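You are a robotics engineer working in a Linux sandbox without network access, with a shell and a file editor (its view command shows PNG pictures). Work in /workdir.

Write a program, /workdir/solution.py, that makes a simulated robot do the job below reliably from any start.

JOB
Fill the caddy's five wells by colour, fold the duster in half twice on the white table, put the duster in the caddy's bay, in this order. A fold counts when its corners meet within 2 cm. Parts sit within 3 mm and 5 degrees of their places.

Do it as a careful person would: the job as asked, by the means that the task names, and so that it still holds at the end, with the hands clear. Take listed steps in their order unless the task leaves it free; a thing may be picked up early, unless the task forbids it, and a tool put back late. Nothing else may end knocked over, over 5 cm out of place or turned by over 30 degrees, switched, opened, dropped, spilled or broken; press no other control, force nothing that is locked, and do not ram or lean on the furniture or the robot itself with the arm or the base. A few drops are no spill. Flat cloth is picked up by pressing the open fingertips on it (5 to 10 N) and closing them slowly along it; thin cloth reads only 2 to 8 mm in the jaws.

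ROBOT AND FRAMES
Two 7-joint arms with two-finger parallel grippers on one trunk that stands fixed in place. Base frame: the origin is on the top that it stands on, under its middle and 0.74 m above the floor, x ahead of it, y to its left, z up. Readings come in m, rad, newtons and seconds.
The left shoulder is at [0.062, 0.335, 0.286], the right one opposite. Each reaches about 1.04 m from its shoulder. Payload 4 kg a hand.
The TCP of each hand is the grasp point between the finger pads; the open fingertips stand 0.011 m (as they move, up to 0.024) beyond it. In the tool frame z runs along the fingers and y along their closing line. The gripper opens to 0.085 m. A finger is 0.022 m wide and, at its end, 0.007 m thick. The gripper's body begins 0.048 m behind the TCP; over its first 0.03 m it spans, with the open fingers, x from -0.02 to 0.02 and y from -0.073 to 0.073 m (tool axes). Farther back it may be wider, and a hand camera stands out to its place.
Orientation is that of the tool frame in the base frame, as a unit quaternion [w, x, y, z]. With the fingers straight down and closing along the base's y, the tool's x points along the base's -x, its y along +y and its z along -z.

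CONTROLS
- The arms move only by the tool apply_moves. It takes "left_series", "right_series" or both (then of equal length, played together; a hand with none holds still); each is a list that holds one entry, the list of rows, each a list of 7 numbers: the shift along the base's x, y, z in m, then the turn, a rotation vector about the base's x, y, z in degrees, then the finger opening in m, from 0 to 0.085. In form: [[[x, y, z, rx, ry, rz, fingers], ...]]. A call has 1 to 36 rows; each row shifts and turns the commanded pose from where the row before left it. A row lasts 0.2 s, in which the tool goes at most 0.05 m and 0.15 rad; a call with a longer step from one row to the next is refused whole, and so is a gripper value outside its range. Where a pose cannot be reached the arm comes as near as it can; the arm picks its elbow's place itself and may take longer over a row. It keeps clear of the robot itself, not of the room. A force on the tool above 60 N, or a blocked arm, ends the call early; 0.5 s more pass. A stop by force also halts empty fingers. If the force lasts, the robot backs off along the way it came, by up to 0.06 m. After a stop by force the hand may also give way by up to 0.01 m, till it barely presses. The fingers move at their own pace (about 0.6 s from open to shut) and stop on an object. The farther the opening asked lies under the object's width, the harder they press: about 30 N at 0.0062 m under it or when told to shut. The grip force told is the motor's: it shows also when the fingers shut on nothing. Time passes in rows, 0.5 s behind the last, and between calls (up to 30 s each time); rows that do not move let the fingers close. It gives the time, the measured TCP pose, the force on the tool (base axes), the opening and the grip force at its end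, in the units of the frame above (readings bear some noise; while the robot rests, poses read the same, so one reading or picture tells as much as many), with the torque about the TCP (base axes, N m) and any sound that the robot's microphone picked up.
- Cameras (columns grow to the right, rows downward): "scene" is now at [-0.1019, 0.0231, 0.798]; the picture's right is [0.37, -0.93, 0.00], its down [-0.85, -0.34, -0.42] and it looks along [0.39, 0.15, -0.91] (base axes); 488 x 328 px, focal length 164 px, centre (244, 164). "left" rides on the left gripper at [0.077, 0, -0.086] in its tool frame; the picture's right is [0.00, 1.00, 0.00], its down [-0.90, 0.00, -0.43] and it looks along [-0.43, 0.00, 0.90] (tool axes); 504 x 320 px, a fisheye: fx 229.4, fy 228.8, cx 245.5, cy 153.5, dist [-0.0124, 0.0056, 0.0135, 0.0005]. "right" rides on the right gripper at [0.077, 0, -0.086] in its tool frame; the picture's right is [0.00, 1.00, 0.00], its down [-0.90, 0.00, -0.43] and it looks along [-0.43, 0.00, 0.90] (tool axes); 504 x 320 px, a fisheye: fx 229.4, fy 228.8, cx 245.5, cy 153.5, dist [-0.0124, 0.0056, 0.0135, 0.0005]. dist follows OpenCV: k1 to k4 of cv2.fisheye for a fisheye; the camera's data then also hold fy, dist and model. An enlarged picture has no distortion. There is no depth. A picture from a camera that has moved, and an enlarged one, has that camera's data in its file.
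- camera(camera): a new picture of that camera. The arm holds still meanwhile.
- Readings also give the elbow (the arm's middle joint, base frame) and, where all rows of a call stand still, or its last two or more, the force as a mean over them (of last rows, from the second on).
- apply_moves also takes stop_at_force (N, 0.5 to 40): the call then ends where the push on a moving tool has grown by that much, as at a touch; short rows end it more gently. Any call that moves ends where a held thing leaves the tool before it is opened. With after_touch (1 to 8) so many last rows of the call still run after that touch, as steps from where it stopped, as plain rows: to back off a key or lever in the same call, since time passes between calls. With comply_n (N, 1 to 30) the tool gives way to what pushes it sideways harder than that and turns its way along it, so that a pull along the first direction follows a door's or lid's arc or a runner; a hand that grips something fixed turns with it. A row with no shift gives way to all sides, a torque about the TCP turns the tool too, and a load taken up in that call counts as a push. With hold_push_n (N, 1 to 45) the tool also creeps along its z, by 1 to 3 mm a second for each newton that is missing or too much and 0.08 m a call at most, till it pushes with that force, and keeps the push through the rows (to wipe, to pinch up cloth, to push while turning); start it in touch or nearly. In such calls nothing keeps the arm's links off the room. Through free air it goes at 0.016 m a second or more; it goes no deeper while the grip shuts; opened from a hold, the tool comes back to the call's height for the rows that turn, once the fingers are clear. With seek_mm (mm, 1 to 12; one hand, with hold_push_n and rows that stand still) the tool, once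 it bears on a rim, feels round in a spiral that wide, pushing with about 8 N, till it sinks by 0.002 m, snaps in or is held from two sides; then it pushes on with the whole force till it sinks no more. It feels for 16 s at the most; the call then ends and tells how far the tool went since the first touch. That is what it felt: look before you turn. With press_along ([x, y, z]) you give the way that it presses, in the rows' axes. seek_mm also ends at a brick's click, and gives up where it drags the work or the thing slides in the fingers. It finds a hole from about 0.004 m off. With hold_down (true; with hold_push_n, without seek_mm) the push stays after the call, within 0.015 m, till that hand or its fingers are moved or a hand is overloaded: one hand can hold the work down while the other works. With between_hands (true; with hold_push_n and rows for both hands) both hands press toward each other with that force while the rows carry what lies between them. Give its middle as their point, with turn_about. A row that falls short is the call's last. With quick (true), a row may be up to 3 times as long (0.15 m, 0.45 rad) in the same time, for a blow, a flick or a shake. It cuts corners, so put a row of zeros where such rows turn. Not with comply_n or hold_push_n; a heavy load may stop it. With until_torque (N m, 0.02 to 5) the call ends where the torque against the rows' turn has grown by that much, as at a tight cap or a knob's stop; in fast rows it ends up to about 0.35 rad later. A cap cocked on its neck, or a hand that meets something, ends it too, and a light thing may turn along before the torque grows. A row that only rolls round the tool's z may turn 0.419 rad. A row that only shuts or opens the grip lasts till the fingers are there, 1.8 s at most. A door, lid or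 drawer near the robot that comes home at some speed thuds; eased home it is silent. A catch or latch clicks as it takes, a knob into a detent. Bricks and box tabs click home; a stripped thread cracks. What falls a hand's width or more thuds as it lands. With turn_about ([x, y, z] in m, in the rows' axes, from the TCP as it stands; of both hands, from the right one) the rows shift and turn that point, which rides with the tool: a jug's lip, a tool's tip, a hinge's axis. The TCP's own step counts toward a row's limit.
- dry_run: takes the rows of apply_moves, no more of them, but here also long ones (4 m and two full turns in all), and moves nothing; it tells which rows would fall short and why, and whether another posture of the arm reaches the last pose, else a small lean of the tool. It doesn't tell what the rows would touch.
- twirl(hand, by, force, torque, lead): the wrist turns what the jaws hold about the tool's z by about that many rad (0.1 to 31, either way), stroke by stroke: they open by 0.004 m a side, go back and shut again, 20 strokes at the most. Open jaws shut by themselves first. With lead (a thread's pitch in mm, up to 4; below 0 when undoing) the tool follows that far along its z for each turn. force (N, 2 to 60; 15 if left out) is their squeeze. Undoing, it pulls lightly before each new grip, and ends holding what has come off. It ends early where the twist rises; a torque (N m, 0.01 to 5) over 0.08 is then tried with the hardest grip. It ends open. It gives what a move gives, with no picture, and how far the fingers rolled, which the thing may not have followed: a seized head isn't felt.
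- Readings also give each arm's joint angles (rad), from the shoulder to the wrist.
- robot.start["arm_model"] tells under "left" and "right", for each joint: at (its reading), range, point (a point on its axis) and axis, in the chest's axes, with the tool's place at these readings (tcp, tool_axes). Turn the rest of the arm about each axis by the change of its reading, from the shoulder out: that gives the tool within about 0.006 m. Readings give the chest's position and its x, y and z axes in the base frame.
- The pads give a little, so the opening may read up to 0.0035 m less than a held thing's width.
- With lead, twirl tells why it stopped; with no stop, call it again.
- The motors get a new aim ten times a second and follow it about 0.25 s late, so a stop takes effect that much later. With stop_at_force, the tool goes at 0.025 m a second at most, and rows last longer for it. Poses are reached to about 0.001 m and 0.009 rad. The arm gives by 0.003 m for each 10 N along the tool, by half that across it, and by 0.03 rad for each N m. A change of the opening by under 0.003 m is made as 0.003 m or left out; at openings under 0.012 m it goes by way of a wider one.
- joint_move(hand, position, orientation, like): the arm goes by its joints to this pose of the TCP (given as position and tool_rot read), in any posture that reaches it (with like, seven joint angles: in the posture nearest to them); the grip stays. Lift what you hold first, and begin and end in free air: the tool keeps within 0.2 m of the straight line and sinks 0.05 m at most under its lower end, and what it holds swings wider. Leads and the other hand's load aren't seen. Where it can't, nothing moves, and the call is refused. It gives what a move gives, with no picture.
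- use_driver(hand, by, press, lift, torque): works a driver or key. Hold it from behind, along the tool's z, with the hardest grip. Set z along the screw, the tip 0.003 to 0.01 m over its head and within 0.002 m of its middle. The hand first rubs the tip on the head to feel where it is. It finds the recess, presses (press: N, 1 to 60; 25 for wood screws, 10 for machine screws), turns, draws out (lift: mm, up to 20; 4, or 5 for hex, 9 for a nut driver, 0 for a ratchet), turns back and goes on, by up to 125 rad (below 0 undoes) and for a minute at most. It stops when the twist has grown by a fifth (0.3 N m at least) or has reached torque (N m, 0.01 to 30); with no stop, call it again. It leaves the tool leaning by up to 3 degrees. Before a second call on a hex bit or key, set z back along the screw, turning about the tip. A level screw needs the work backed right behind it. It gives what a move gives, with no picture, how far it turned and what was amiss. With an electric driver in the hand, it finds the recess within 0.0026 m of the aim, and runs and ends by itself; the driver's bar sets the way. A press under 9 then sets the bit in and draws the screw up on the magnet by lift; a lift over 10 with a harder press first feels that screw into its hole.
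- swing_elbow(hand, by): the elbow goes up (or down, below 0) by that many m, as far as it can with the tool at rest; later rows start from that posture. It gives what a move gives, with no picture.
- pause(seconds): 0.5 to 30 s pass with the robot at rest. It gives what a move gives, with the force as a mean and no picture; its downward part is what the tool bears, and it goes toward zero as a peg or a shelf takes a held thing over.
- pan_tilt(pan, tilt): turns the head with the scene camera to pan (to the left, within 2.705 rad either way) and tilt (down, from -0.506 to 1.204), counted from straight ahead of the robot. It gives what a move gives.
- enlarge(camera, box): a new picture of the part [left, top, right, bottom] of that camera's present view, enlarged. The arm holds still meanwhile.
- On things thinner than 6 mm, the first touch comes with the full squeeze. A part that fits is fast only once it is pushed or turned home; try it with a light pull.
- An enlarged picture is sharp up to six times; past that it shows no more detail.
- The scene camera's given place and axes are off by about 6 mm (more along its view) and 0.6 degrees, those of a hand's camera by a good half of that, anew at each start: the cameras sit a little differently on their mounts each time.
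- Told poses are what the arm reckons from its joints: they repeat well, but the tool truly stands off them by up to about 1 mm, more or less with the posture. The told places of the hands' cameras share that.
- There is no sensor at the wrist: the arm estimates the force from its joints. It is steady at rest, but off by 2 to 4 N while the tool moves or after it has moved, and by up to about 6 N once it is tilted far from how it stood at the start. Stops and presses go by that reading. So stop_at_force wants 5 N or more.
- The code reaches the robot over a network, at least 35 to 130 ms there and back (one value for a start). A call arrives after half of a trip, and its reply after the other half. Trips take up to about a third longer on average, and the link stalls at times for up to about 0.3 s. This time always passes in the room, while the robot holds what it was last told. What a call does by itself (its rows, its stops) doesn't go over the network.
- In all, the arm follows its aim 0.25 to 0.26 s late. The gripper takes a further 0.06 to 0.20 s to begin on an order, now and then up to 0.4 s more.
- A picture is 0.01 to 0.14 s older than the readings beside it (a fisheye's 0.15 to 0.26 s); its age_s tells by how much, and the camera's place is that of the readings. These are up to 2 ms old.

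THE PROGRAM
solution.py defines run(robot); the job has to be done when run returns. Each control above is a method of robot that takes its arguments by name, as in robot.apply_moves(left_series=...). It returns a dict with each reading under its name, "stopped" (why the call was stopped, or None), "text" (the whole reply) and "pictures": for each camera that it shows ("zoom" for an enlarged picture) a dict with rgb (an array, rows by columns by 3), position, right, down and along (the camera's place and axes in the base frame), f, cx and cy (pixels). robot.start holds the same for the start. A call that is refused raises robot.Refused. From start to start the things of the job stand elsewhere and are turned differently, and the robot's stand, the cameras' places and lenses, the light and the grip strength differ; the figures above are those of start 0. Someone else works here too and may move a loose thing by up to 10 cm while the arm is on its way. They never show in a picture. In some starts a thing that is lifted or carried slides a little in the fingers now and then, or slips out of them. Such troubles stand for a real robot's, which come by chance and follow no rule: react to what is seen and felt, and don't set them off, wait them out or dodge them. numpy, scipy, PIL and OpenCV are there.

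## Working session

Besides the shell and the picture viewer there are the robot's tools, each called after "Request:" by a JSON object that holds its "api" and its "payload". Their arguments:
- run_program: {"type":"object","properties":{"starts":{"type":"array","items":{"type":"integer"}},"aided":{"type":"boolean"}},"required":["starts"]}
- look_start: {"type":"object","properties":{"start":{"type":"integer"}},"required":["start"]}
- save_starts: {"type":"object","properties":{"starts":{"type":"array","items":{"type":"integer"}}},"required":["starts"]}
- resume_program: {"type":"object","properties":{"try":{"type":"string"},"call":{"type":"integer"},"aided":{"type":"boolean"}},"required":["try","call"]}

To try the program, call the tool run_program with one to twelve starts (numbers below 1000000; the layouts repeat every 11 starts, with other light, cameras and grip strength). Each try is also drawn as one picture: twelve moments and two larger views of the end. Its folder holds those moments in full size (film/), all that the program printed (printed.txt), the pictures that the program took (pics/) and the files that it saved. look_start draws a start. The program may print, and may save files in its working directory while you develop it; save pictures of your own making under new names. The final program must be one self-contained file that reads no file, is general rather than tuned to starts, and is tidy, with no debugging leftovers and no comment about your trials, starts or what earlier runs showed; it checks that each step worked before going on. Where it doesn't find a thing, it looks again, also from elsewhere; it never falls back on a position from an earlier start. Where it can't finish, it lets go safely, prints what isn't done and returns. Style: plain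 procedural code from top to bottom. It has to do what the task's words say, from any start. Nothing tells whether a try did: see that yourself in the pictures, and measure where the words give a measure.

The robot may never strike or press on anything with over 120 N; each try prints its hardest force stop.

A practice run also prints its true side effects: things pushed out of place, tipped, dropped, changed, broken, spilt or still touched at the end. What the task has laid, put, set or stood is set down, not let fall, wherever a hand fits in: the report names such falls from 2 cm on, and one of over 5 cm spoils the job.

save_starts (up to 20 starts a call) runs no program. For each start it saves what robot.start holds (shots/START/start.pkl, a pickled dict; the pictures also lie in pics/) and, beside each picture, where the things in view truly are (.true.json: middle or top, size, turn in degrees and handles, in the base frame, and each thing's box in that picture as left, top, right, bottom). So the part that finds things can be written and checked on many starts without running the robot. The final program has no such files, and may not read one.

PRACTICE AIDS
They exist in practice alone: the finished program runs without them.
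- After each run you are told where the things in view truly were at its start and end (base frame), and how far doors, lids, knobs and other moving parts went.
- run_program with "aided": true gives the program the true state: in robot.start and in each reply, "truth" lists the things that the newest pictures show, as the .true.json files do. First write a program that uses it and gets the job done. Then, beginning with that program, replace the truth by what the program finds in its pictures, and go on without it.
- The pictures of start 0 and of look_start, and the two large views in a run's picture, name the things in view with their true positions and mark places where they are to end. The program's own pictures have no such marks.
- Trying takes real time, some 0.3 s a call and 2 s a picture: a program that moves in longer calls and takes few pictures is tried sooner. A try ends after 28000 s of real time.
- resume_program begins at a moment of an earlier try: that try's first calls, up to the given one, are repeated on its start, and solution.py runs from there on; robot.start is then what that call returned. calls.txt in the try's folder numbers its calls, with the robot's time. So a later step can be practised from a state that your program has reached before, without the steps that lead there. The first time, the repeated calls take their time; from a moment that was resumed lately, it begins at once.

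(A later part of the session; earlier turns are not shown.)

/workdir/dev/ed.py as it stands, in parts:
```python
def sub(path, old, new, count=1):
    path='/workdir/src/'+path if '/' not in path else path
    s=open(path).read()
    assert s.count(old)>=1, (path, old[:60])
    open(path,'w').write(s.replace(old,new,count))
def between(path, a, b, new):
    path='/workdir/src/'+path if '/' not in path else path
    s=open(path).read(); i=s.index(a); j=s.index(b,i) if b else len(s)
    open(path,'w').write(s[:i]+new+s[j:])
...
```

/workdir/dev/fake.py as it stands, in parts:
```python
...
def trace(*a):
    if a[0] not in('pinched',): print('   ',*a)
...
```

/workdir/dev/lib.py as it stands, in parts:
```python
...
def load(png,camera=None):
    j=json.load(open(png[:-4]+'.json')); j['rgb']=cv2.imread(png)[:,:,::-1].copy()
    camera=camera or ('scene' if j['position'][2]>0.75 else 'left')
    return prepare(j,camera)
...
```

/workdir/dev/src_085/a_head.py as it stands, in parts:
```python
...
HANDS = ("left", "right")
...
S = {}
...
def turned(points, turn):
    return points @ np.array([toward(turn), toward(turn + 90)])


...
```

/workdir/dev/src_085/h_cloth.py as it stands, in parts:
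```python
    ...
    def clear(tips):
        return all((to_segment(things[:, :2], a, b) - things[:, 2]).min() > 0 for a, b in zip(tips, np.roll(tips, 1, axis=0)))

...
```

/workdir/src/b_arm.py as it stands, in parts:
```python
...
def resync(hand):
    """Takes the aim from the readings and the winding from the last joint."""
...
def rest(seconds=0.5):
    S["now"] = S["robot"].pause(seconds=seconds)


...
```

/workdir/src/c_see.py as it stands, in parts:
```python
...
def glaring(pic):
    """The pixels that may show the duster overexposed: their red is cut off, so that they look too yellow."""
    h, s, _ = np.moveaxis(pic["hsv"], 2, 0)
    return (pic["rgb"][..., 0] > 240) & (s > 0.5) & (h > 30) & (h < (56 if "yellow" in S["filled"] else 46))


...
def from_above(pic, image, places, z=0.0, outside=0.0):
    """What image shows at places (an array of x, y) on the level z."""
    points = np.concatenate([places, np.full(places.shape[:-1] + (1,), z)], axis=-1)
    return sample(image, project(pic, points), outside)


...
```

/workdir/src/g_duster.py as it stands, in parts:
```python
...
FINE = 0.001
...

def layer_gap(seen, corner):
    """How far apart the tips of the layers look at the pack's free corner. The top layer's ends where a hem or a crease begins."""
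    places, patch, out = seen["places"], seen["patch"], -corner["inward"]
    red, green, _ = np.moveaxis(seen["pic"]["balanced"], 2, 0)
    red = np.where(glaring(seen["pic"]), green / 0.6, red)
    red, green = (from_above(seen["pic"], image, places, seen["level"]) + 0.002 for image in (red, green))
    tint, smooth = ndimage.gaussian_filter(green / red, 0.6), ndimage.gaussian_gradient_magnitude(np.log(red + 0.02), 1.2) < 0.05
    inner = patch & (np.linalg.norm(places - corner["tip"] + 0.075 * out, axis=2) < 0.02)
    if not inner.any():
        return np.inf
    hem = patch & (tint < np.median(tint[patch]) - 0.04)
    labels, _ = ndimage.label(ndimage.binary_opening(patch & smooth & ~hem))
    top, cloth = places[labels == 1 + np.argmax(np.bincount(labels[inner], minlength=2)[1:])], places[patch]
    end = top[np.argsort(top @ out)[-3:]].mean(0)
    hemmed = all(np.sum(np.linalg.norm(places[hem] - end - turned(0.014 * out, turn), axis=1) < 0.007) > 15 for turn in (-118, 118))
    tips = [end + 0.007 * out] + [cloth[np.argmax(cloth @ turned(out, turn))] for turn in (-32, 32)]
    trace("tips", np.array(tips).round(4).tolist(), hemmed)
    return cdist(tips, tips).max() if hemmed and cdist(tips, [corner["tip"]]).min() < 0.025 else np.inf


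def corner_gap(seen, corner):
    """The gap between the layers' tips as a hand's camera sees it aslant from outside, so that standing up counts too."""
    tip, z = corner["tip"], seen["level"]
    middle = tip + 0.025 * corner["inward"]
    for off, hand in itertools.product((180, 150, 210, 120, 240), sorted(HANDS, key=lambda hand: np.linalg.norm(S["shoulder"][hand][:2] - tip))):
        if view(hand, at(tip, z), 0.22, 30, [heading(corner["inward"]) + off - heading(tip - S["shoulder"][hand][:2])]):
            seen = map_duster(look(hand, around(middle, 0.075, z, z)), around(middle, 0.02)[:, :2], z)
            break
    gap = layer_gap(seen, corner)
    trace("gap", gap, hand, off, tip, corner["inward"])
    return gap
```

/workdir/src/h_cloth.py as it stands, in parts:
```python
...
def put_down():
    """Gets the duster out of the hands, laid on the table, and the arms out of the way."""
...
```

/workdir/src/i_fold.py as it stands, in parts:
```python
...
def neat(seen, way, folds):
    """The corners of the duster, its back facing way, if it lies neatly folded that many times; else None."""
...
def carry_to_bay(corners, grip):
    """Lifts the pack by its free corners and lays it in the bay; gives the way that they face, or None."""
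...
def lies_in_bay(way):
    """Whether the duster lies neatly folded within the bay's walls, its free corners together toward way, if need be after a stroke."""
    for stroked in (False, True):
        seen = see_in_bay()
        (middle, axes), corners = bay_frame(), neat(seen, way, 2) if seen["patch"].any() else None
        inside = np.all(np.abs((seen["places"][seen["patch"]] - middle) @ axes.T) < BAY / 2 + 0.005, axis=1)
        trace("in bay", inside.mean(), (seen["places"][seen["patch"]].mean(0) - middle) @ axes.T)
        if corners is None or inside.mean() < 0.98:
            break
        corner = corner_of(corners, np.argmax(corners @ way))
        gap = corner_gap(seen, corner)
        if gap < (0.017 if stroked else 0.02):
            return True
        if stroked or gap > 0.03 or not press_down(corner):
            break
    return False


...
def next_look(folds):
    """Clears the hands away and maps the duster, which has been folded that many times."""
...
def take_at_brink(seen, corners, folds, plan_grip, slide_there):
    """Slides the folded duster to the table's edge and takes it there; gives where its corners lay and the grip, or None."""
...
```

```bash
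cd /workdir; cat dev/ed.py dev/e3.py dev/q6.py; grep -n "round 2\|fold\|TRUE" runs/085_start74/log.txt | head -60; ls runs/085_start74/at*.pkl; grep -n "edges" src/*.py
```

```text
def sub(path, old, new, count=1):
    path='/workdir/src/'+path if '/' not in path else path
    s=open(path).read()
    assert s.count(old)>=1, (path, old[:60])
    open(path,'w').write(s.replace(old,new,count))
def between(path, a, b, new):
    path='/workdir/src/'+path if '/' not in path else path
    s=open(path).read(); i=s.index(a); j=s.index(b,i) if b else len(s)
    open(path,'w').write(s[:i]+new+s[j:])
B,G,H,I,F,Z='b_arm.py','g_duster.py','h_cloth.py','i_fold.py','f_wells.py','z_run.py'
exec(open('/workdir/dev/fake.py').read())
def resume(f):
    S.clear(); S.update(pickle.load(open('/workdir/runs/'+f,'rb')))
def seen_of(d,k):
    pic,t=loadpk('/workdir/runs/%s/s%02d.pk'%(d,k)); return map_duster(pic,MAP[duster_patch(pic,MAP,0.002)],0.002)
exec(open('/workdir/dev/fake.py').read())
def creases_of(seen,tips):
    m=[{"spot":(a+b)/2,"inward":left_of(unit(b-a))} for a,b in zip(tips,np.roll(tips,-1,axis=0))]
    return sorted(zip(m,m[2:]),key=lambda pair: abs(pair[0]["inward"][0]))
def map_duster(*a): return {'level':0.005}
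def layer_gap(*a): return 0.02
for d in sys.argv[1:]:
    state(d); print(d,S['edge'],S['wall'],bay_frame()[0])
    way=toward(S['edges'][0][1]); t0=time.time()
    sheet=rect(S['edges'][0][0]+0.335*way,way,SIDE,SIDE)
    for t in sheet:
        for h in HANDS: S['aim'][h]=parked(h)
        print(' iron',t,iron(None,[{'tip':t,'inward':unit(sheet.mean(0)-t)}]))
    for h in HANDS: S['aim'][h]=parked(h)
    plan=plan_first_fold(None,[{'tip':t} for t in sheet]); print(' fold1',plan and len(plan['stops']),round(time.time()-t0,1)); t0=time.time()
    if not plan: continue
    for s in plan['stops']: print({h[0]:np.r_[p[:3]*1000,p[3:6]].round().astype(int).tolist() for h,p in s.items()})
    pinch(plan['grips'],None,7) if 0 else None
    for h in HANDS: S['aim'][h]=changed(plan['stops'][-1][h],z=0.1)
    park(*HANDS)
    mid=np.mean([p[:2] for p in plan['stops'][-1].values()],axis=0)
    strip=rect(mid+0.01*plan['way'],plan['way'],SIDE,SIDE/2)
    strip=slide_strip(None, strip); print(' slide',strip is not None,round(time.time()-t0,1)); t0=time.time()
    if strip is None: continue
    park(*HANDS)
    plan=plan_second_fold(strip); print(' fold2',plan['hand'],[p.round(3).tolist() for p in over_the_fold(plan,strip)[::4]],round(time.time()-t0,1)); t0=time.time()
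    back,closed=(take_by_faces(None,plan) and second_fold(strip,plan)); park(*HANDS)
    pack=rect(strip.mean(0),back,SIDE/2,SIDE/2)
    print('closed',closed,pack[closed-2])
    for closed in (0,1):
        for h in HANDS: S['aim'][h]=parked(h)
        tips=slide_pack(None, np.roll(pack,-closed,axis=0)); print(' slide',tips is not None,round(time.time()-t0,1)); t0=time.time()
        if tips is None: continue
        for _ in range(3):
            park(*HANDS)
            if not plan_carry(tips): tips=slide_pack(None,tips); print(' again',tips.round(3).tolist(),round(room_round(tips),3),round(time.time()-t0,1))
        plan=plan_carry(tips); print(plan['reach'][-1],plan['lift'][-1]); park(*HANDS)
        print("take",take_by_faces(None,plan)); w=carry_to_bay(tips,plan); print(w,round(time.time()-t0,1))
    if w is not None:
        mid,ax=bay_frame(); c=rect(mid+SIDE/4*ax[0],ax[0],SIDE/2,SIDE/2); corner_gap({"level":0.012},corner_of(c,np.argmax(c@w))); print(press_down(corner_of(c,np.argmax(c@w))))
111:[209 264s] TRUE 1 seen [[146, -193, 1], [191, -289, 1], [112, -189, 16], [256, -68, 1]] 0.21 dist [37, 106, 128, 167, 189, 230]
119:[228 305s] TRUE 2 seen [[331, 33, 1], [455, -80, 8], [268, 122, 10], [287, 261, 3]] 0.49 dist [109, 140, 168, 232, 275, 380]
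131:[259 369s] TRUE 3 seen [[303, 155, 1], [462, 110, 1], [457, 425, 1], [239, 426, 1]] 0.76 dist [165, 218, 278, 311, 315, 387]
148:[296 452s] TRUE 4 seen [[251, -147, 20], [565, -159, 3], [557, 157, 1], [249, 153, 3]] 0.98 dist [300, 308, 315, 316, 432, 444]
153:[308 472s] TRUE 5 seen [[251, -150, 21], [565, -159, 3], [557, 157, 1], [248, 152, 3]] 0.98 dist [303, 309, 315, 316, 434, 444]
158:[313 480s] TRUE 6 side [[251, -150, 21], [565, -159, 3], [557, 157, 1], [248, 152, 3]] 0.98 dist [303, 309, 315, 316, 434, 444]
160:[313 480s] TRUE 7 side [[251, -150, 21], [565, -159, 3], [557, 157, 1], [248, 152, 3]] 0.98 dist [303, 309, 315, 316, 434, 444]
162:[313 480s] TRUE 8 side [[251, -150, 21], [565, -159, 3], [557, 157, 1], [248, 152, 3]] 0.98 dist [303, 309, 315, 316, 434, 444]
164:[313 480s] TRUE 9 side [[251, -150, 21], [565, -159, 3], [557, 157, 1], [248, 152, 3]] 0.98 dist [303, 309, 315, 316, 434, 444]
169:[329 508s] TRUE 10 seen [[252, -161, 9], [561, -160, 3], [556, 155, 1], [246, 149, 3]] 0.98 dist [309, 310, 310, 315, 439, 441]
174:[334 517s] TRUE 11 side [[252, -161, 9], [561, -160, 3], [556, 155, 1], [246, 149, 3]] 0.98 dist [309, 310, 310, 315, 439, 441]
176:[334 517s] TRUE 12 side [[252, -161, 9], [561, -160, 3], [556, 155, 1], [246, 149, 3]] 0.98 dist [309, 310, 310, 315, 439, 441]
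178:[334 517s] TRUE 13 side [[252, -161, 9], [561, -160, 3], [556, 155, 1], [246, 149, 3]] 0.98 dist [309, 310, 310, 315, 439, 441]
180:[334 517s] TRUE 14 side [[252, -161, 9], [561, -160, 3], [556, 155, 1], [246, 149, 3]] 0.98 dist [309, 310, 310, 315, 439, 441]
182:[334 517s] fold 1
188:[352 556s] TRUE 15 seen [[340, -29, 9], [364, -37, 1], [356, 277, 1], [352, 283, 6]] 0.52 dist [9, 27, 307, 312, 314, 320]
191:[356 561s] TRUE 16 side [[340, -29, 9], [364, -37, 1], [356, 277, 1], [352, 283, 6]] 0.52 dist [9, 27, 307, 312, 314, 320]
194:[360 570s] TRUE 17 side [[340, -29, 9], [364, -37, 1], [356, 277, 1], [352, 283, 6]] 0.52 dist [9, 27, 307, 312, 314, 320]
200:[372 587s] TRUE 18 seen [[346, 160, 10], [370, 152, 1], [358, 464, -7], [354, 472, -4]] 0.51 dist [9, 27, 305, 312, 312, 320]
204:[377 594s] TRUE 19 under [[346, 160, 10], [370, 152, 1], [358, 466, -2], [355, 474, 3]] 0.51 dist [10, 27, 306, 314, 314, 322]
206:[380 598s] TRUE 20 taken [[345, 162, 9], [370, 153, 1], [358, 470, 4], [354, 476, 10]] 0.51 dist [9, 28, 308, 314, 317, 324]
207:[380 598s] fold 2
209:[382 603s] TRUE 21 seen [[345, 164, 9], [369, 155, 1], [355, 311, 151], [352, 299, 158]] 0.31 dist [14, 27, 201, 205, 214, 217]
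212:[392 620s] TRUE 22 seen [[345, 162, 3], [369, 155, 1], [355, 162, 8], [352, 151, 2]] 0.27 dist [11, 13, 13, 17, 17, 25]
213:[392 620s] round 2 0.2732 []
215:[394 620s] TRUE 23 seen [[345, 162, 3], [369, 155, 1], [355, 162, 8], [352, 151, 2]] 0.27 dist [11, 13, 13, 17, 17, 25]
224:[415 669s] TRUE 24 seen [[307, 212, 16], [376, 43, 1], [380, -194, 1], [422, 32, 1]] 0.49 dist [47, 183, 214, 230, 237, 413]
233:[444 733s] TRUE 25 seen [[472, 450, 1], [364, 430, 1], [242, 164, 1], [429, 207, 1]] 0.61 dist [110, 192, 232, 247, 293, 367]
247:[476 793s] TRUE 26 seen [[435, 23, 1], [318, 134, 1], [337, 16, 1], [379, -151, 1]] 0.43 dist [98, 120, 161, 172, 183, 291]
255:[495 832s] TRUE 27 seen [[446, 115, 1], [378, 221, 1], [365, 0, 1], [352, -126, 11]] 0.62 dist [126, 127, 141, 221, 259, 348]
266:[519 884s] TRUE 28 seen [[312, 177, 4], [121, 37, 9], [356, -35, 4], [433, -14, 1]] 0.61 dist [80, 217, 226, 237, 246, 316]
278:[550 955s] TRUE 29 seen [[506, 70, 3], [346, 115, 1], [209, -4, 1], [279, -133, 11]] 0.67 dist [147, 166, 181, 257, 305, 306]
283:[556 962s] TRUE 30 seen [[506, 70, 3], [346, 115, 1], [209, -4, 1], [279, -133, 11]] 0.67 dist [147, 166, 181, 257, 305, 306]
288:[562 972s] TRUE 31 seen [[506, 70, 3], [346, 115, 1], [209, -4, 1], [280, -127, 11]] 0.66 dist [142, 166, 181, 251, 300, 306]
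293:[568 983s] TRUE 32 seen [[506, 70, 3], [346, 115, 1], [209, -4, 1], [279, -129, 11]] 0.66 dist [144, 166, 181, 253, 302, 306]
298:[574 997s] TRUE 33 seen [[506, 70, 3], [346, 115, 1], [209, -4, 1], [279, -129, 11]] 0.66 dist [144, 166, 181, 253, 302, 306]
306:[597 1052s] TRUE 34 seen [[488, 139, 4], [468, 451, 1], [297, 449, 1], [334, 180, 1]] 0.68 dist [159, 171, 272, 302, 313, 364]
317:[623 1106s] TRUE 35 seen [[239, 115, 5], [534, 125, 3], [541, 426, 6], [241, 415, 11]] 0.92 dist [295, 300, 300, 301, 412, 434]
331:[655 1173s] TRUE 36 seen [[255, 126, 10], [559, 109, 6], [577, 408, 1], [284, 422, 11]] 0.94 dist [294, 297, 300, 305, 417, 428]
342:[677 1228s] TRUE 37 seen [[230, 109, 4], [542, 109, 5], [542, 423, 4], [239, 411, 11]] 0.99 dist [302, 303, 312, 314, 428, 443]
347:[689 1251s] TRUE 38 seen [[230, 102, 4], [542, 109, 5], [542, 423, 4], [238, 408, 11]] 1.0 dist [304, 306, 312, 314, 426, 448]
352:[701 1275s] TRUE 39 seen [[230, 104, 4], [544, 106, 5], [543, 421, 4], [238, 410, 11]] 1.0 dist [305, 306, 314, 315, 431, 445]
357:[706 1283s] TRUE 40 side [[230, 104, 4], [544, 106, 5], [543, 421, 4], [238, 410, 11]] 1.0 dist [305, 306, 314, 315, 431, 445]
359:[706 1283s] TRUE 41 side [[230, 104, 4], [544, 106, 5], [543, 421, 4], [238, 410, 11]] 1.0 dist [305, 306, 314, 315, 431, 445]
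361:[706 1283s] TRUE 42 side [[230, 104, 4], [544, 106, 5], [543, 421, 4], [238, 410, 11]] 1.0 dist [305, 306, 314, 315, 431, 445]
363:[706 1283s] TRUE 43 side [[230, 104, 4], [544, 106, 5], [543, 421, 4], [238, 410, 11]] 1.0 dist [305, 306, 314, 315, 431, 445]
368:[722 1309s] TRUE 44 seen [[225, 109, 4], [539, 111, 5], [538, 426, 4], [228, 422, 7]] 1.0 dist [310, 313, 314, 315, 440, 445]
373:[727 1317s] TRUE 45 side [[225, 109, 4], [539, 111, 5], [538, 426, 4], [228, 422, 7]] 1.0 dist [310, 313, 314, 315, 440, 445]
375:[727 1317s] TRUE 46 side [[225, 109, 4], [539, 111, 5], [538, 426, 4], [228, 422, 7]] 1.0 dist [310, 313, 314, 315, 440, 445]
377:[727 1317s] TRUE 47 side [[225, 109, 4], [539, 111, 5], [538, 426, 4], [228, 422, 7]] 1.0 dist [310, 313, 314, 315, 440, 445]
379:[727 1317s] TRUE 48 side [[225, 109, 4], [539, 111, 5], [538, 426, 4], [228, 422, 7]] 1.0 dist [310, 313, 314, 315, 440, 445]
381:[727 1317s] fold 1
386:[744 1364s] TRUE 49 seen [[348, -30, 6], [349, -30, 1], [357, 284, 1], [357, 282, 12]] 0.51 dist [5, 11, 312, 312, 314, 314]
389:[748 1369s] TRUE 50 side [[348, -30, 6], [349, -30, 1], [357, 284, 1], [357, 282, 12]] 0.51 dist [5, 11, 312, 312, 314, 314]
392:[752 1378s] TRUE 51 side [[348, -30, 6], [349, -30, 1], [357, 284, 1], [357, 282, 12]] 0.51 dist [5, 11, 312, 312, 314, 314]
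398:[764 1396s] TRUE 52 seen [[348, 153, 6], [349, 153, 1], [354, 465, -9], [354, 467, 4]] 0.51 dist [5, 13, 312, 312, 314, 314]
404:[776 1410s] TRUE 53 seen [[349, 156, 6], [350, 156, 1], [356, 466, -9], [356, 469, 4]] 0.51 dist [5, 13, 310, 310, 313, 313]
408:[781 1417s] TRUE 54 under [[349, 156, 6], [350, 156, 1], [358, 470, -4], [356, 469, 8]] 0.51 dist [5, 12, 313, 313, 314, 314]
410:[784 1421s] TRUE 55 taken [[349, 158, 6], [350, 157, 1], [358, 473, -2], [358, 470, 15]] 0.51 dist [5, 17, 312, 313, 315, 316]
411:[784 1421s] fold 2
runs/085_start74/at1012.pkl
runs/085_start74/at1017.pkl
runs/085_start74/at1034.pkl
runs/085_start74/at1039.pkl
runs/085_start74/at1058.pkl
runs/085_start74/at1062.pkl
runs/085_start74/at1066.pkl
runs/085_start74/at1077.pkl
runs/085_start74/at209.pkl
runs/085_start74/at228.pkl
runs/085_start74/at259.pkl
runs/085_start74/at296.pkl
runs/085_start74/at308.pkl
runs/085_start74/at313.pkl
runs/085_start74/at329.pkl
runs/085_start74/at334.pkl
runs/085_start74/at352.pkl
runs/085_start74/at356.pkl
runs/085_start74/at360.pkl
runs/085_start74/at372.pkl
runs/085_start74/at382.pkl
runs/085_start74/at392.pkl
runs/085_start74/at394.pkl
runs/085_start74/at415.pkl
runs/085_start74/at444.pkl
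runs/085_start74/at476.pkl
runs/085_start74/at495.pkl
runs/085_start74/at519.pkl
runs/085_start74/at550.pkl
runs/085_start74/at556.pkl
runs/085_start74/at562.pkl
runs/085_start74/at568.pkl
runs/085_start74/at574.pkl
runs/085_start74/at597.pkl
runs/085_start74/at623.pkl
runs/085_start74/at655.pkl
runs/085_start74/at677.pkl
runs/085_start74/at689.pkl
runs/085_start74/at701.pkl
runs/085_start74/at706.pkl
runs/085_start74/at722.pkl
runs/085_start74/at727.pkl
runs/085_start74/at744.pkl
runs/085_start74/at748.pkl
runs/085_start74/at752.pkl
runs/085_start74/at764.pkl
runs/085_start74/at776.pkl
runs/085_start74/at786.pkl
runs/085_start74/at796.pkl
runs/085_start74/at800.pkl
runs/085_start74/at804.pkl
runs/085_start74/at816.pkl
runs/085_start74/at827.pkl
runs/085_start74/at836.pkl
runs/085_start74/at866.pkl
runs/085_start74/at870.pkl
runs/085_start74/at875.pkl
runs/085_start74/at894.pkl
runs/085_start74/at915.pkl
runs/085_start74/at929.pkl
runs/085_start74/at941.pkl
runs/085_start74/at958.pkl
runs/085_start74/at987.pkl
runs/085_start74/at999.pkl
src/d_table.py:58:    def edges(stand):
src/d_table.py:67:    stand, clear = climb(edges, max(near, key=edges), [0.003, 0.004, 1])
src/d_table.py:105:def find_open_edges(pic, sightings):
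src/d_table.py:106:    """Notes the table's open edges, each as a place and the heading inland: one to hang cloth over, the near hand's and the far hand's.
src/d_table.py:123:        S["edges"] = [side, (open_edge(pic, 0, 0.04, 0.25, np.sign(inland) * np.array([0.1, 0.26])), 0), side]
src/d_table.py:125:        S["edges"] = [(open_edge(pic, 180, S["edge"] - 0.04, S["edge"] + 0.04, (-0.3, 0.3)), 180)] * 2 + [side]
src/d_table.py:126:    trace("edges", S["edges"])
src/d_table.py:129:def beyond_edges(points):
src/d_table.py:130:    return np.max([(spot - points[..., :2]) @ toward(inland) for spot, inland in S["edges"]], axis=0)
src/g_duster.py:256:    return refitted(seen, moved(corners, seen["places"][seen["patch"]].mean(0), 0), lambda points: beyond_edges(points) < -0.008)
src/h_cloth.py:109:        brink, inland = S["edges"][0]
src/i_fold.py:126:        leads, liked = [heading(sites[1]["spot"] - sites[0]["spot"]) - 90], lambda grips: S["edges"][0][1] + np.array([0, 90])
src/i_fold.py:179:    """The plan to lift a flat duster by the middles of two facing edges and lay it doubled, or None."""
src/i_fold.py:229:    brink, inland = min(S["edges"], key=lambda edge: out @ toward(edge[1]))
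src/i_fold.py:237:    gaps = np.hypot(np.maximum(beyond_edges(centres), 0), np.maximum(centres[..., 2], 0)) - radii
src/i_fold.py:244:    if beyond_edges(spot + 0.01 * out) - beyond_edges(spot) < 0.007 or not -0.004 < (edge - spot) @ out - bite < 0.009:
src/i_fold.py:278:def slide_to_brink(seen, corners, table_edge, edges, suits):
src/i_fold.py:279:    """Slides the duster until one of its edges (place, way out, bite) stands over the table's and its corners suit.
src/i_fold.py:284:    for (edge, out, bite), aside, slant in itertools.product(edges, np.arange(-0.2, 0.21, 0.01), (0, -12, 12, -25, 25)):
src/i_fold.py:325:    return slide_to_brink(seen, corners, S["edges"][2], ends_of_strip(corners), lambda tips: plan_second_fold(tips, 55))
src/i_fold.py:425:    return slide_to_brink(seen, corners, S["edges"][1], [hold_on_pack(corners)], lambda tips: plan_carry(tips, 45))
src/z_run.py:36:    find_open_edges(table, calibrate_on_parts())
```

```bash
cd /workdir; cat src/a_head.py src/b_arm.py
```

```text
"""Fill the caddy's wells by colour, spread and fold the duster, lay it in the caddy's bay."""
import collections
import itertools

import cv2
import numpy as np
from scipy import ndimage, optimize
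from scipy.spatial.distance import cdist
from scipy.spatial.transform import Rotation

HANDS = ("left", "right")
OPEN = 0.085
UP = np.array([0.0, 0.0, 1.0])

# What the program knows at the moment: the robot, its last readings and what it has seen.
S = {}


class Stuck(Exception):
    """A step that cannot be finished."""


def unit(v):
    v = np.asarray(v, float)
    return v / (np.linalg.norm(v) + 1e-12)


def wrap(deg):
    return (deg + 180.0) % 360.0 - 180.0


def heading(v):
    return np.degrees(np.arctan2(v[1], v[0]))


def toward(deg):
    return np.array([np.cos(np.radians(deg)), np.sin(np.radians(deg))])


def left_of(way):
    return np.array([-way[1], way[0]])


def turned(points, turn):
    return points @ np.array([toward(turn), toward(turn + 90)])


def at(xy, z):
    return np.array([xy[0], xy[1], z], float)


def other(hand):
    return HANDS[1 - HANDS.index(hand)]


# ---------------------------------------------------------------- arms
# A pose is [x, y, z, yaw, lean, side, opening]: the camera's side of the tool faces the heading
# yaw, the wrist leans that way by lean and sideways by side (degrees). Yaw is not wrapped, so that
# it also tells how the wrist is wound.

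UPPER_ARM, FOREARM, WRIST_TO_TCP = 0.421, 0.314, 0.3095
CELL = 0.01
MAP_X, MAP_Y = np.arange(-0.3, 0.85, CELL), np.arange(-0.95, 0.96, CELL)
MAP = np.dstack(np.meshgrid(MAP_X, MAP_Y, indexing="ij"))
POST = [([0.01, 0, 0], [0.01, 0, 0.09], 0.05), ([0, 0, 0.1], [-0.08, 0, 0.7], 0.035)]


def make_pose(xy, z, yaw, lean=0.0, side=0.0, opening=OPEN):
    return np.array([xy[0], xy[1], z, yaw, lean, side, opening], float)


def changed(pose, shift=(0, 0, 0), z=None, opening=None):
    new = pose.copy()
    new[:len(shift)] += shift
    if z is not None:
        new[2] = z
    if opening is not None:
        new[6] = opening
    return new


def axes_of(pose):
    return Rotation.from_euler("ZYX", pose[..., 3:6], degrees=True).as_matrix() * [1.0, -1.0, -1.0]


def tipping(way, angle):
    """The turn that tips an upright tool so that its wrist leads along way."""
    return Rotation.from_rotvec(np.cross(UP, at(way, 0)) * np.radians(angle)).as_matrix()


def oriented(pose, axes):
    """The pose with the tool's axes replaced, its yaw wound as before."""
    yaw, lean, side = Rotation.from_matrix(axes * [1, -1, -1]).as_euler("ZYX", degrees=True)
    return make_pose(pose, pose[2], pose[3] + wrap(yaw - pose[3]), lean, side, pose[6])


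def wrist_of(pose):
    return pose[..., :3] - WRIST_TO_TCP * axes_of(pose)[..., 2]


def bearing(hand, pose):
    """Heading of the wrist as seen from the shoulder."""
    return heading(wrist_of(pose) - S["shoulder"][hand])


def wound(hand, pose):
    """The same pose with the yaw at which the wrist is wound least."""
    new = pose.copy()
    new[3] = bearing(hand, pose) + wrap(pose[3] - bearing(hand, pose))
    return new


def measured_axes(hand):
    w, x, y, z = S["now"][hand + "_tool_rot"]
    return Rotation.from_quat([x, y, z, w]).as_matrix()


def measured(hand):
    """The pose that the readings give, with the opening last asked."""
    pose = oriented(S["aim"][hand], measured_axes(hand))
    pose[:3] = S["now"][hand + "_position"]
    return pose


def resync(hand):
    """Takes the aim from the readings and the winding from the last joint."""
    pose = measured(hand)
    roll = np.degrees(S["now"][hand + "_joint angles"][6]) * (-1 if hand == "left" else 1)
    expected = bearing(hand, pose) + roll
    pose[3] = expected + wrap(pose[3] - expected)
    S["aim"][hand] = pose


def posture(hand, poses):
    """Elbow, wrist and the room left to the joint limits (below 0: out of reach), elbow up."""
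    poses = np.atleast_2d(poses)
    shoulder, axes, wrist = S["shoulder"][hand], axes_of(poses), wrist_of(poses)
    span = wrist - shoulder
    length, flat = np.linalg.norm(span, axis=1), np.hypot(span[:, 0], span[:, 1])
    cosine = (UPPER_ARM ** 2 + length ** 2 - FOREARM ** 2) / (2 * UPPER_ARM * length)
    rise = np.arctan2(span[:, 2], flat) + np.arccos(np.clip(cosine, -1, 1))
    out = span * [1, 1, 0] / flat[:, None]
    elbow = shoulder + UPPER_ARM * (out * np.cos(rise)[:, None] + UP * np.sin(rise)[:, None])
    forearm = (wrist - elbow) / FOREARM
    bent = np.arccos(np.clip(np.sum(forearm * axes[:, :, 2], axis=1), -1, 1))
    hinge = np.cross(forearm, axes[:, :, 2])
    outward = np.cross(axes[:, :, 2], hinge)
    roll = np.degrees(np.arctan2(np.sum(outward * axes[:, :, 1], axis=1), np.sum(outward * axes[:, :, 0], axis=1)))
    nominal = poses[:, 3] - heading(span.T)
    roll = np.radians(nominal + wrap(roll - nominal))
    room = np.min([(length - 0.255) * 5, (0.715 - length) * 5, (flat - 0.12) * 5, 1.97 - bent, bent - 0.2,
                   2.85 - np.abs(roll), 2.98 - np.abs(np.radians(heading(span.T)))], axis=0)
    return elbow, wrist, room


def tool_balls(opening):
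    """Balls (x, y, z, radius in the tool frame) that cover the fingers, the gripper and its camera."""
    finger, knuckle = opening / 2 + 0.004, 0.035 + opening * 0.25
    balls = [(0, s * finger, z, 0.011) for s in (-1, 1) for z in (0.012, -0.005)]
    balls += [(0, s * (finger + 0.008), -0.028, 0.015) for s in (-1, 1)]
    balls += [(0, s * knuckle, z, 0.02) for s in (-1, 0, 1) for z in (-0.068, -0.09)]
    balls += [(0.08, s * 0.012, -0.098, 0.024) for s in (-1, 1)] + [(0.05, 0, -0.13, 0.03)]
    balls += [(0, 0, z, 0.045) for z in (-0.12, -0.17, -0.22, -0.27, -0.31)]
    return np.array(balls)


def to_segment(points, a, b):
    a, b = np.asarray(a, float), np.asarray(b, float)
    along = np.sum((points - a) * (b - a), axis=-1) / (np.sum((b - a) ** 2, axis=-1) + 1e-12)
    return np.linalg.norm(points - a - np.clip(along, 0, 1)[..., None] * (b - a), axis=-1)


def balls_at(poses, load=0.0):
    """The tool's balls at poses; load is how far something in the jaws hangs below the TCP."""
    poses = np.atleast_2d(poses)
    balls = tool_balls(poses[:, 6].max())
    centres = poses[:, None, :3] + np.einsum("nij,kj->nki", axes_of(poses), balls[:, :3])
    radii = balls[:, 3]
    if load:
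        centres = np.concatenate([centres, poses[:, None, :3] - UP * (load - 0.02)], axis=1)
        radii = np.append(radii, 0.02)
    return centres, radii


def gap_to_robot(hand, poses, load=0.0):
    """For each pose, the arm's gap to the post, the arms' feet and its own upper arm."""
    centres, radii = balls_at(poses, load)
    elbow, wrist, _ = posture(hand, poses)
    shoulder = S["shoulder"][hand]
    parts = POST + [(s * [1, 1, 0], s, 0.052) for s in S["shoulder"].values()]
    gaps = [(to_segment(centres, a, b) - r - radii).min(1) for a, b, r in parts]
    gaps.append((to_segment(centres, shoulder, elbow[:, None]) - 0.05 - radii).min(1))
    links = np.concatenate([np.linspace(elbow, wrist, 6), np.linspace(elbow, shoulder, 6)])
    gaps += [to_segment(links, a, b).min(0) - r - 0.05 for a, b, r in POST]
    return np.min(gaps, axis=0)


def arm_balls(hand, poses):
    """Balls that cover the whole arm at each of the poses."""
    centres, radii = balls_at(poses)
    elbow, wrist, _ = posture(hand, poses)
    links = np.concatenate([np.linspace(elbow, wrist, 6), np.linspace(elbow, S["shoulder"][hand], 7)])
    return np.concatenate([centres, links.transpose(1, 0, 2)], axis=1), np.append(radii, [0.05] * 13)


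def gap_to_crossing(left, right):
    """How far the places of the left and the right hand are from where one arm would lie across the other."""
    return 0.4 * np.radians(np.maximum(*(heading((left - shoulder).T) - heading((right - shoulder).T) for shoulder in S["shoulder"].values())))


def gap_between(poses):
    """The gap between the two arms, for each of the poses of both."""
    (a, a_radii), (b, b_radii) = (arm_balls(hand, poses[hand]) for hand in HANDS)
    gaps = (np.linalg.norm(a[:, :, None] - b[:, None], axis=3) - a_radii[:, None] - b_radii).min((1, 2))
    return np.minimum(gaps, gap_to_crossing(*(wrist_of(poses[hand]) for hand in HANDS)))


def gaps_crosswise(poses):
    """The gap between the two arms, for each pose of the left one (rows) with each of the right one."""
    (a, a_radii), (b, b_radii) = (arm_balls(hand, poses[hand]) for hand in HANDS)
    apart = cdist(a.reshape(-1, 3), b.reshape(-1, 3)).reshape(a.shape[:2] + b.shape[:2])
    return ((apart - a_radii[:, None, None]).min(1) - b_radii).min(2)


def beside_things(poses, things, load):
    """The tool's balls, the things (x, y, radius, height) near them and the level gaps between them."""
    centres, radii = balls_at(poses, load)
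    flat = centres[..., :2].reshape(-1, 2)
    things = np.vstack([things, [9, 9, 0, 0]])
    near = np.all((things[:, :2] > flat.min(0) - 0.12) & (things[:, :2] < flat.max(0) + 0.12), axis=1)
    things = things[near | (things[:, 0] == 9)]
    beside = np.hypot(centres[:, :, None, 0] - things[:, 0], centres[:, :, None, 1] - things[:, 1]) - things[:, 2]
    return centres, radii, things, np.maximum(beside, 0)


def gap_to_things(poses, things, load=0.0):
    """Least gap between the tool at poses and things."""
    centres, radii, things, beside = beside_things(poses, things, load)
    return (np.hypot(beside, np.maximum(centres[:, :, None, 2] - things[:, 3], 0)) - radii[:, None]).min()


def gap_to_table(poses):
    """For each pose, the least height over the table of the gripper's body, its camera and the wrist."""
    centres, radii = balls_at(poses)
    return (centres[:, 6:, 2] - radii[6:]).min(1)


def lowest_clear(poses, things, load, margins):
    """For each pose, the lowest z at which the tool passes over the things with the margin."""
    centres, radii, things, beside = beside_things(poses, things, load)
    over = (radii[None, :, None] + margins[:, None, None]) ** 2 - beside ** 2
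    needed = np.where(over > 0, things[:, 3] + np.sqrt(np.maximum(over, 0)), -1).max(2)
    return (needed - centres[..., 2]).max(1) + poses[:, 2]


def fits(hand, poses, things, room=0.02, gap=0.01):
    """Whether the arm reaches all the poses without touching anything."""
    return (posture(hand, poses)[2].min() > room and gap_to_robot(hand, poses).min() > gap
            and gap_to_things(poses, things) > gap)


def line(start, end, step=0.04, turn=7.5):
    """Poses a row apart from start (left out) to end; the opening is set at once."""
    angle = np.degrees(Rotation.from_matrix(axes_of(start).T @ axes_of(end)).magnitude())
    angle = max(angle, np.abs(end - start)[3:6].max())
    count = max(1, int(np.ceil(max(np.linalg.norm((end - start)[:3]) / step, angle / turn) - 1e-6)))
    poses = np.linspace(start, end, count + 1)[1:]
    poses[:, 6] = end[6]
    return poses


def through(start, stops, step=0.04):
    stops = [start] + list(stops)
    return np.concatenate([line(a, b, step) for a, b in zip(stops, stops[1:])])


def together(start, stops, step=0.02):
    """Poses a row apart for the hands in stops, which reach each stop at the same time."""
    paths = {hand: [] for hand in stops[0]}
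    for stop in stops:
        count = max(len(line(start[hand], stop[hand], step)) for hand in paths)
        for hand in paths:
            paths[hand].append(np.linspace(changed(start[hand], opening=stop[hand][6]), stop[hand], count + 1)[1:])
        start = stop
    return {hand: np.concatenate(parts) for hand, parts in paths.items()}


def paced(poses, step, turn=0.135):
    """The way through poses (the first one left out), cut into rows of equal effort."""
    axes = axes_of(poses)
    turns = Rotation.from_matrix(axes[1:] @ axes[:-1].transpose(0, 2, 1)).magnitude()
    effort = np.maximum(np.linalg.norm(np.diff(poses[:, :3], axis=0), axis=1) / step, turns / turn)
    effort = np.concatenate([[0], np.cumsum(effort + 1e-9)])
    marks = np.linspace(0, effort[-1], int(np.ceil(effort[-1])) + 1)[1:]
    rows = np.array([np.interp(marks, effort, column) for column in poses.T]).T
    rows[:, 6] = poses[-1, 6]
    return rows


def rows_of(start, poses):
    chain = np.vstack([start, poses])
    axes = axes_of(chain)
    turns = Rotation.from_matrix(axes[1:] @ axes[:-1].transpose(0, 2, 1)).as_rotvec(degrees=True)
    return np.hstack([np.diff(chain[:, :3], axis=0), turns, np.clip(chain[1:, 6:], 0, OPEN)]).tolist()


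def series_of(paths, rows):
    return {hand + "_series": [rows_of(S["aim"][hand], poses[rows])] for hand, poses in paths.items()}


def padded(paths):
    """The paths made equally long by waiting at their ends, and that length."""
    count = max(len(poses) for poses in paths.values())
    return {hand: np.vstack([poses] + [poses[-1]] * (count - len(poses))) for hand, poses in paths.items()}, count


def in_reach(paths):
    """Asks the robot whether the hands can follow the paths from where they stand."""
    paths, count = padded(paths)
    try:
        reply = S["robot"].dry_run(**series_of(paths, np.round(np.linspace(0, count - 1, min(count, 36))).astype(int)))
    except S["robot"].Refused:
        return False
    return "fall short" not in reply["text"]


def play(paths, **options):
    """Plays the poses of one or both hands; tells whether they got to the end."""
    paths, count = padded(paths)
    for part in np.array_split(np.arange(count), -(-count // 36)):
        S["now"] = S["robot"].apply_moves(**series_of(paths, part), **options)
        arrived = not S["now"]["stopped"]
        for hand, poses in paths.items():
            S["aim"][hand] = poses[part[-1]].copy()
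            off = np.abs(measured(hand) - S["aim"][hand])
            missed = off[:3].max() > 0.008 or off[3:6].max() > 3
            if S["now"]["stopped"] or missed or "hold_push_n" in options:
                S["aim"][hand] = measured(hand)
            arrived = arrived and not missed
        if not arrived:
            return False
    return True


def move(hand, *stops, step=0.04, **options):
    return play({hand: through(S["aim"][hand], stops, step)}, **options)


def move_together(*stops, step=0.02, **options):
    return play(together(S["aim"], stops, step), **options)


def grip(hand, opening):
    return move(hand, changed(S["aim"][hand], opening=opening))


def width(hand):
    return S["now"][hand + "_width"]


def rest(seconds=0.5):
    S["now"] = S["robot"].pause(seconds=seconds)


def route(hand, start, goal, shape, things, load, least):
    """A clear way round the shoulder, as low as may be, or None; shape bends it and twists the tool."""
    shoulder = S["shoulder"][hand][:2]
    a, b = start[:2] - shoulder, goal[:2] - shoulder
    t = np.linspace(0, 1, 31)
    bump = np.sin(np.pi * t)
    radius = np.linalg.norm(a) * (1 - t) + np.linalg.norm(b) * t + bump * (shape[0] * (1 - t) + shape[1] * t)
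    poses = np.linspace(start, goal, len(t))
    poses[:, :2] = shoulder + radius[:, None] * toward(heading(a) * (1 - t) + heading(b) * t).T
    poses[:, 3] += bump * shape[2]
    poses[:, 6] = max(start[6], goal[6], width(hand))
    ease = np.minimum(1, 5 * bump)
    if S["wall"]:
        centres, radii = balls_at(poses)
        poses[1:-1, 0] -= np.maximum((centres[..., 0] + radii).max(1) + 0.005 + 0.019 * ease - S["edge"], 0)[1:-1]
    z = np.maximum(lowest_clear(poses, things, load, 0.003 + 0.019 * ease), least)
    z[[0, -1]] = np.maximum(z[[0, -1]], [start[2], goal[2]])
    run = np.concatenate([[0], np.cumsum(np.linalg.norm(np.diff(poses[:, :2], axis=0), axis=1))])
    for _ in range(12):
        poses[:, 2] = (ndimage.maximum_filter1d(z, 3) - np.abs(run[:, None] - run) * (1.0 if load else 0.4)).max(1)
        if poses[:, 2].max() > 0.5:
            return None
        tight = (posture(hand, poses)[2] < 0.03 * ease - 0.03) | (gap_to_robot(hand, poses, load) < 0.022 * ease - 0.01)
        if not tight[1:-1].any():
            apart = gap_between({hand: poses, other(hand): S["aim"][other(hand)]}) > 0.025 * ease - 0.01
            return np.vstack([start, poses, goal]) if apart[1:-1].all() else None
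        z = np.where(tight, poses[:, 2] + 0.025, z)
    return None


def travel(hand, goal, load=0.0, least=0.1, step=0.042, things=None):
    """Takes the hand to goal by a clear way; a load is kept low over open table. Tells if it got there."""
    start = S["aim"][hand]
    things = obstacles() if things is None else things
    far = np.linalg.norm(goal[:2] - start[:2]) > 0.1
    bends = (0.0, -0.14, -0.07, 0.07, 0.14) if load and far else (0.0,)
    ways = []
    for shapes in (itertools.product(bends, bends, (0, -50, 50) if load and far else (0,)),
                   ((b, b, twist) for b in (0.0, -0.08, 0.08, 0.16) for twist in (0, -45, 45))):
        for shape in shapes:
            poses = route(hand, start, goal, shape, things, load, least)
            if poses is not None:
                poses = paced(poses, step, 0.1 if load else 0.135)
                ways.append((len(poses) + (drop_risk(poses, load) if load else 0), poses))
        if ways and (load or min(way[1][:, 2].max() for way in ways) < max(start[2], goal[2]) + 0.08):
            break
    for _, poses in sorted(ways, key=lambda way: way[0])[:5]:
        if in_reach({hand: poses}):
            return play({hand: poses})
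    return False


def travel_together(goals, least, things):
    """Takes the hands to their goals, at the same time where their ways allow it. Tells if they got there."""
    def way(hand, bend, wait):
        poses = route(hand, S["aim"][hand], goals[hand], (bend, bend, 0), things, 0.0, least)
        return None if poses is None else np.vstack([S["aim"][hand]] * wait + [paced(poses, 0.042)])

    for waits in ((0, 0), (10, 0), (0, 10)) if len(goals) == 2 else ():
        for bends in sorted(itertools.product((0, -0.1, 0.1), repeat=2), key=lambda bends: np.abs(bends).sum()):
            ways = {hand: way(hand, bend, wait) for hand, bend, wait in zip(goals, bends, waits)}
            if all(poses is not None for poses in ways.values()) and gap_between(padded(ways)[0]).min() > 0.008 and in_reach(ways):
                return play(ways)
    left_over = [hand for hand, goal in goals.items() if not travel(hand, goal, least=least, things=things)]
    return all(travel(hand, goals[hand], least=least, things=things) for hand in left_over)


def parked(hand):
    s = 1 if hand == "left" else -1
    return make_pose(S["shoulder"][hand][:2] + 0.3 * toward(60 * s), 0.38, 75 * s, -10, opening=S["aim"][hand][6])


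def draw_in(hand):
    """Lifts the hand and draws it in before its shoulder, where the arm has room to swing."""
    now, shoulder = S["aim"][hand], S["shoulder"][hand][:2]
    move(hand, changed(now, z=max(now[2], 0.33)))
    move(hand, make_pose(shoulder + 0.36 * toward(np.clip(heading(now[:2] - shoulder), -35, 35)), 0.39, now[3], opening=now[6]))


def unwind(hand):
    """Parks the arm by its joints, elbow up and wrist unwound; tells whether that could be done."""
    goal, s = parked(hand), -1 if hand == "left" else 1
    x, y, z, w = Rotation.from_matrix(axes_of(goal)).as_quat()
    first = s * np.radians(bearing(hand, goal))
    try:
        S["now"] = S["robot"].joint_move(hand=hand, position=goal[:3].tolist(), orientation=[w, x, y, z],
                                         like=[first, 0.2, 0, 1.5, 0, 1.4, s * np.radians(goal[3]) - first])
    except S["robot"].Refused:
        return False
    resync(hand)
    return True


def raise_elbow(hand):
    """Swings the elbow up again where it has wandered off to the side."""
    if np.linalg.norm(posture(hand, S["aim"][hand])[0][0] - S["now"][hand + "_elbow"]) > 0.06:
        trace("elbow", hand, posture(hand, S["aim"][hand])[0][0], S["now"][hand + "_elbow"])
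        try:
            S["now"] = S["robot"].swing_elbow(hand=hand, by=0.3)
        except S["robot"].Refused:
            pass


def park(*hands):
    """Takes the hands up and aside, out of the head camera's view of the table's middle."""
    def away():
        return [hand for hand in hands if np.abs(S["aim"][hand] - parked(hand))[:3].max() > 0.01]

    for hand in away():
        raise_elbow(hand)
    travel_together({hand: parked(hand) for hand in away()}, 0.14, obstacles())
    for hand in away():
        trace("hard to park", hand, S["aim"][hand])
        draw_in(hand)
    for hand in away():
        if not travel(hand, parked(hand)) and not unwind(hand):
            raise Stuck(f"the {hand} arm can't get out of the way")
    for hand in hands:
        joints = S["now"][hand + "_joint angles"]
        if not -0.35 < joints[1] < 0.1 or abs(joints[4]) > 1:
            trace("unwind", hand, joints, unwind(hand), S["now"][hand + "_joint angles"])
```

```bash
cd /workdir; cat > /tmp/e.py <<'EOF'
exec(open('/workdir/dev/ed.py').read())
between(G, "def layer_gap(seen, corner):", "def corner_gap", '''def layers_of(seen):
    """Maps of the folded duster: how much redder than the cloth it is, as the hem is, and where no crease or edge runs."""
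    red, green, _ = np.moveaxis(seen["pic"]["balanced"], 2, 0)
    red = np.where(glaring(seen["pic"]), green / 0.6, red)
    red, green = (from_above(seen["pic"], image, seen["places"], seen["level"]) + 0.002 for image in (red, green))
    tint = ndimage.gaussian_filter(green / red, 0.6)
    return np.median(tint[seen["patch"]]) - tint, ndimage.gaussian_gradient_magnitude(np.log(red + 0.02), 1.2) < 0.05


def flapped(seen):
    """Whether hem shows far inside the folded duster's outline, as it does where a layer has turned over."""
    return np.sum((layers_of(seen)[0] > 0.06) & (ndimage.distance_transform_edt(seen["patch"]) * FINE > 0.03)) > 60


def layer_gap(seen, corner):
    """How far apart the tips of the layers look at the pack's free corner. The top layer's ends where a hem or a crease begins."""
    places, patch, out = seen["places"], seen["patch"], -corner["inward"]
    inner = patch & (np.linalg.norm(places - corner["tip"] + 0.075 * out, axis=2) < 0.02)
    if not inner.any():
        return np.inf
    redder, smooth = layers_of(seen)
    hem = patch & (redder > 0.04)
    labels, _ = ndimage.label(ndimage.binary_opening(patch & smooth & ~hem))
    top, cloth = places[labels == 1 + np.argmax(np.bincount(labels[inner], minlength=2)[1:])], places[patch]
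    end = top[np.argsort(top @ out)[-3:]].mean(0)
    hemmed = all(np.sum(np.linalg.norm(places[hem] - end - turned(0.014 * out, turn), axis=1) < 0.007) > 15 for turn in (-118, 118))
    tips = [end + 0.007 * out] + [cloth[np.argmax(cloth @ turned(out, turn))] for turn in (-32, 32)]
    trace("tips", np.array(tips).round(4).tolist(), hemmed)
    return cdist(tips, tips).max() if hemmed and cdist(tips, [corner["tip"]]).min() < 0.025 else np.inf


''')
sub(I, "if corners is None or inside.mean() < 0.98:", "if corners is None or inside.mean() < 0.98 or flapped(seen):")
EOF
python3 /tmp/e.py
sed -n 100,143p src/d_table.py
cat > dev/r86.py <<'EOF'


def run(robot):
    import pickle
    d = pickle.load(open("/workdir/runs/085_start74/at392.pkl", "rb"))
    S.clear(); S.update(d); S["robot"] = robot
    rest()
    for h in HANDS: resync(h)
    print(S["edges"])
    side = S["edges"][0]
    S["edges"] = [side, (np.array([-0.09, -0.18]), 0), side]
    S["looks"] = 0
    try:
        seen = next_look(2)
        pack = neat(seen, np.array([0, 1.0]), 2)
        k = np.argmin(np.linalg.norm(pack - [0.355, 0.157], axis=1))
        pack = np.roll(pack, 2 - k, axis=0)
        taken = take_at_brink(seen, pack, 2, plan_carry, slide_pack)
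        print("taken", taken is not None)
        way = carry_to_bay(*taken) if taken else None
        print("way", way)
        if way is not None:
            print(lies_in_bay(way))
        put_down()
    except Stuck as trouble:
        print("Not done:", trouble)
EOF
./build.sh dev/r86.py; python3 - <<'EOF'
import pickle
d=pickle.load(open('/workdir/runs/085_start74/at392.pkl','rb')); print(d['edges'], d.keys())
EOF
timeout 400 python3 dev/q6.py 083_start52 | tail -12 | cut -c1-200
```

```text
        rows += [[x, y, 0.006, min(z + 0.02, 0.275)] for x, y, z in on_leaflet(S["leaflet"], spots)[0]]
    S["tall"] = np.reshape(rows, (-1, 4))
    trace("table", S["edge"], wall)


def find_open_edges(pic, sightings):
    """Notes the table's open edges, each as a place and the heading inland: one to hang cloth over, the near hand's and the far hand's.

    The far hand's camera measures its edge too, which adds to the sightings by which the head's camera is corrected.
    """
    hand, inland, band = other(S["near"]), 90 if S["near"] == "left" else -90, (0.27, S["edge"] - 0.02)
    pic["pose"] = camera_pose(pic)
    side = open_edge(pic, inland, 0.36, 0.6, band)
    if view(hand, at(side + 0.02 * toward(inland), 0), 0.38, 10, (0, 30, -30, 60, -60)):
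        exact = open_edge(look(hand), inland, abs(side[1]) - 0.03, abs(side[1]) + 0.03, band)
        trace("side", side, exact)
        calibrate("scene", sightings + [(pic, project(pic, at(side, 0)), "edge", 0.0, exact)] * 4)
        side = exact
        trace("mount", S["mount"]["scene"], open_edge(pic, inland, 0.36, 0.6, band))
    park(hand)
    survey_table(pic)
    side = (np.array([S["edge"] - 0.22, side[1]]), inland)
    if S["wall"]:
        S["edges"] = [side, (open_edge(pic, 0, 0.04, 0.25, np.sign(inland) * np.array([0.1, 0.26])), 0), side]
    else:
        S["edges"] = [(open_edge(pic, 180, S["edge"] - 0.04, S["edge"] + 0.04, (-0.3, 0.3)), 180)] * 2 + [side]
    trace("edges", S["edges"])


def beyond_edges(points):
    return np.max([(spot - points[..., :2]) @ toward(inland) for spot, inland in S["edges"]], axis=0)


def drop_risk(poses, load):
    """What a slip on this way would cost: falls from high up, near an edge or onto other things."""
    xy = poses[:, :2]
    things = obstacles()
    things = np.vstack([things[things[:, 3] < 0.5, :3], robot_feet() + [0, 0, 0.075]])
    beside = (np.linalg.norm(xy[:, None] - things[:, :2], axis=2) - things[:, 2]).min(1)
    brink = 0 if S["wall"] else np.clip((xy[:, 0] - S["edge"] + 0.14) / 0.1, 0, 2) ** 2
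    fall = poses[:, 2] - load
    return np.sum(fall * 25 + np.clip(1 - beside / 0.06, 0, 1) * 3 + brink * (2 + fall * 60))


3048 solution.py
[(array([0.385, 0.451]), -90)] dict_keys(['now', 'aim', 'shoulder', 'lens', 'white', 'wells', 'loose', 'filled', 'mount', 'tall', 'heap', 'wall', 'edge', 'ruled out', 'leaflet', 'near', 'edges', 'held', 'variant', 'variant2', 'tried', 'shares', 'laid by', 'looks', 'alarm', 'calls'])
    slide left [ 0.098 -0.14   0.02  -2.381 20.     0.     0.07 ] [-0.003 -0.18   0.02  -2.381 20.     0.     0.07 ] [-0.011 -0.18 ]
 again [[0.098, -0.18], [-0.011, -0.071], [-0.12, -0.18], [-0.011, -0.289]] 0.024 0.2
[ -0.081  -0.18    0.043  90.     -0.    -55.      0.085] [ 0.104 -0.18   0.259 90.     0.     0.     0.   ]
    taken 0.0035
take True
    fold 3 55 0
    bite 0.033999999999951895
    over the bay [ 0.705 -0.709] 0.0035 [   0.136   -0.631    0.047 -135.179    0.     -35.       0.   ]
[ 0.705 -0.709] 1.1
    gap 0.02 right 180 [ 0.155 -0.651] [-0.705  0.709]
    iron [array([ 0.155, -0.651])] 0.046
True
```

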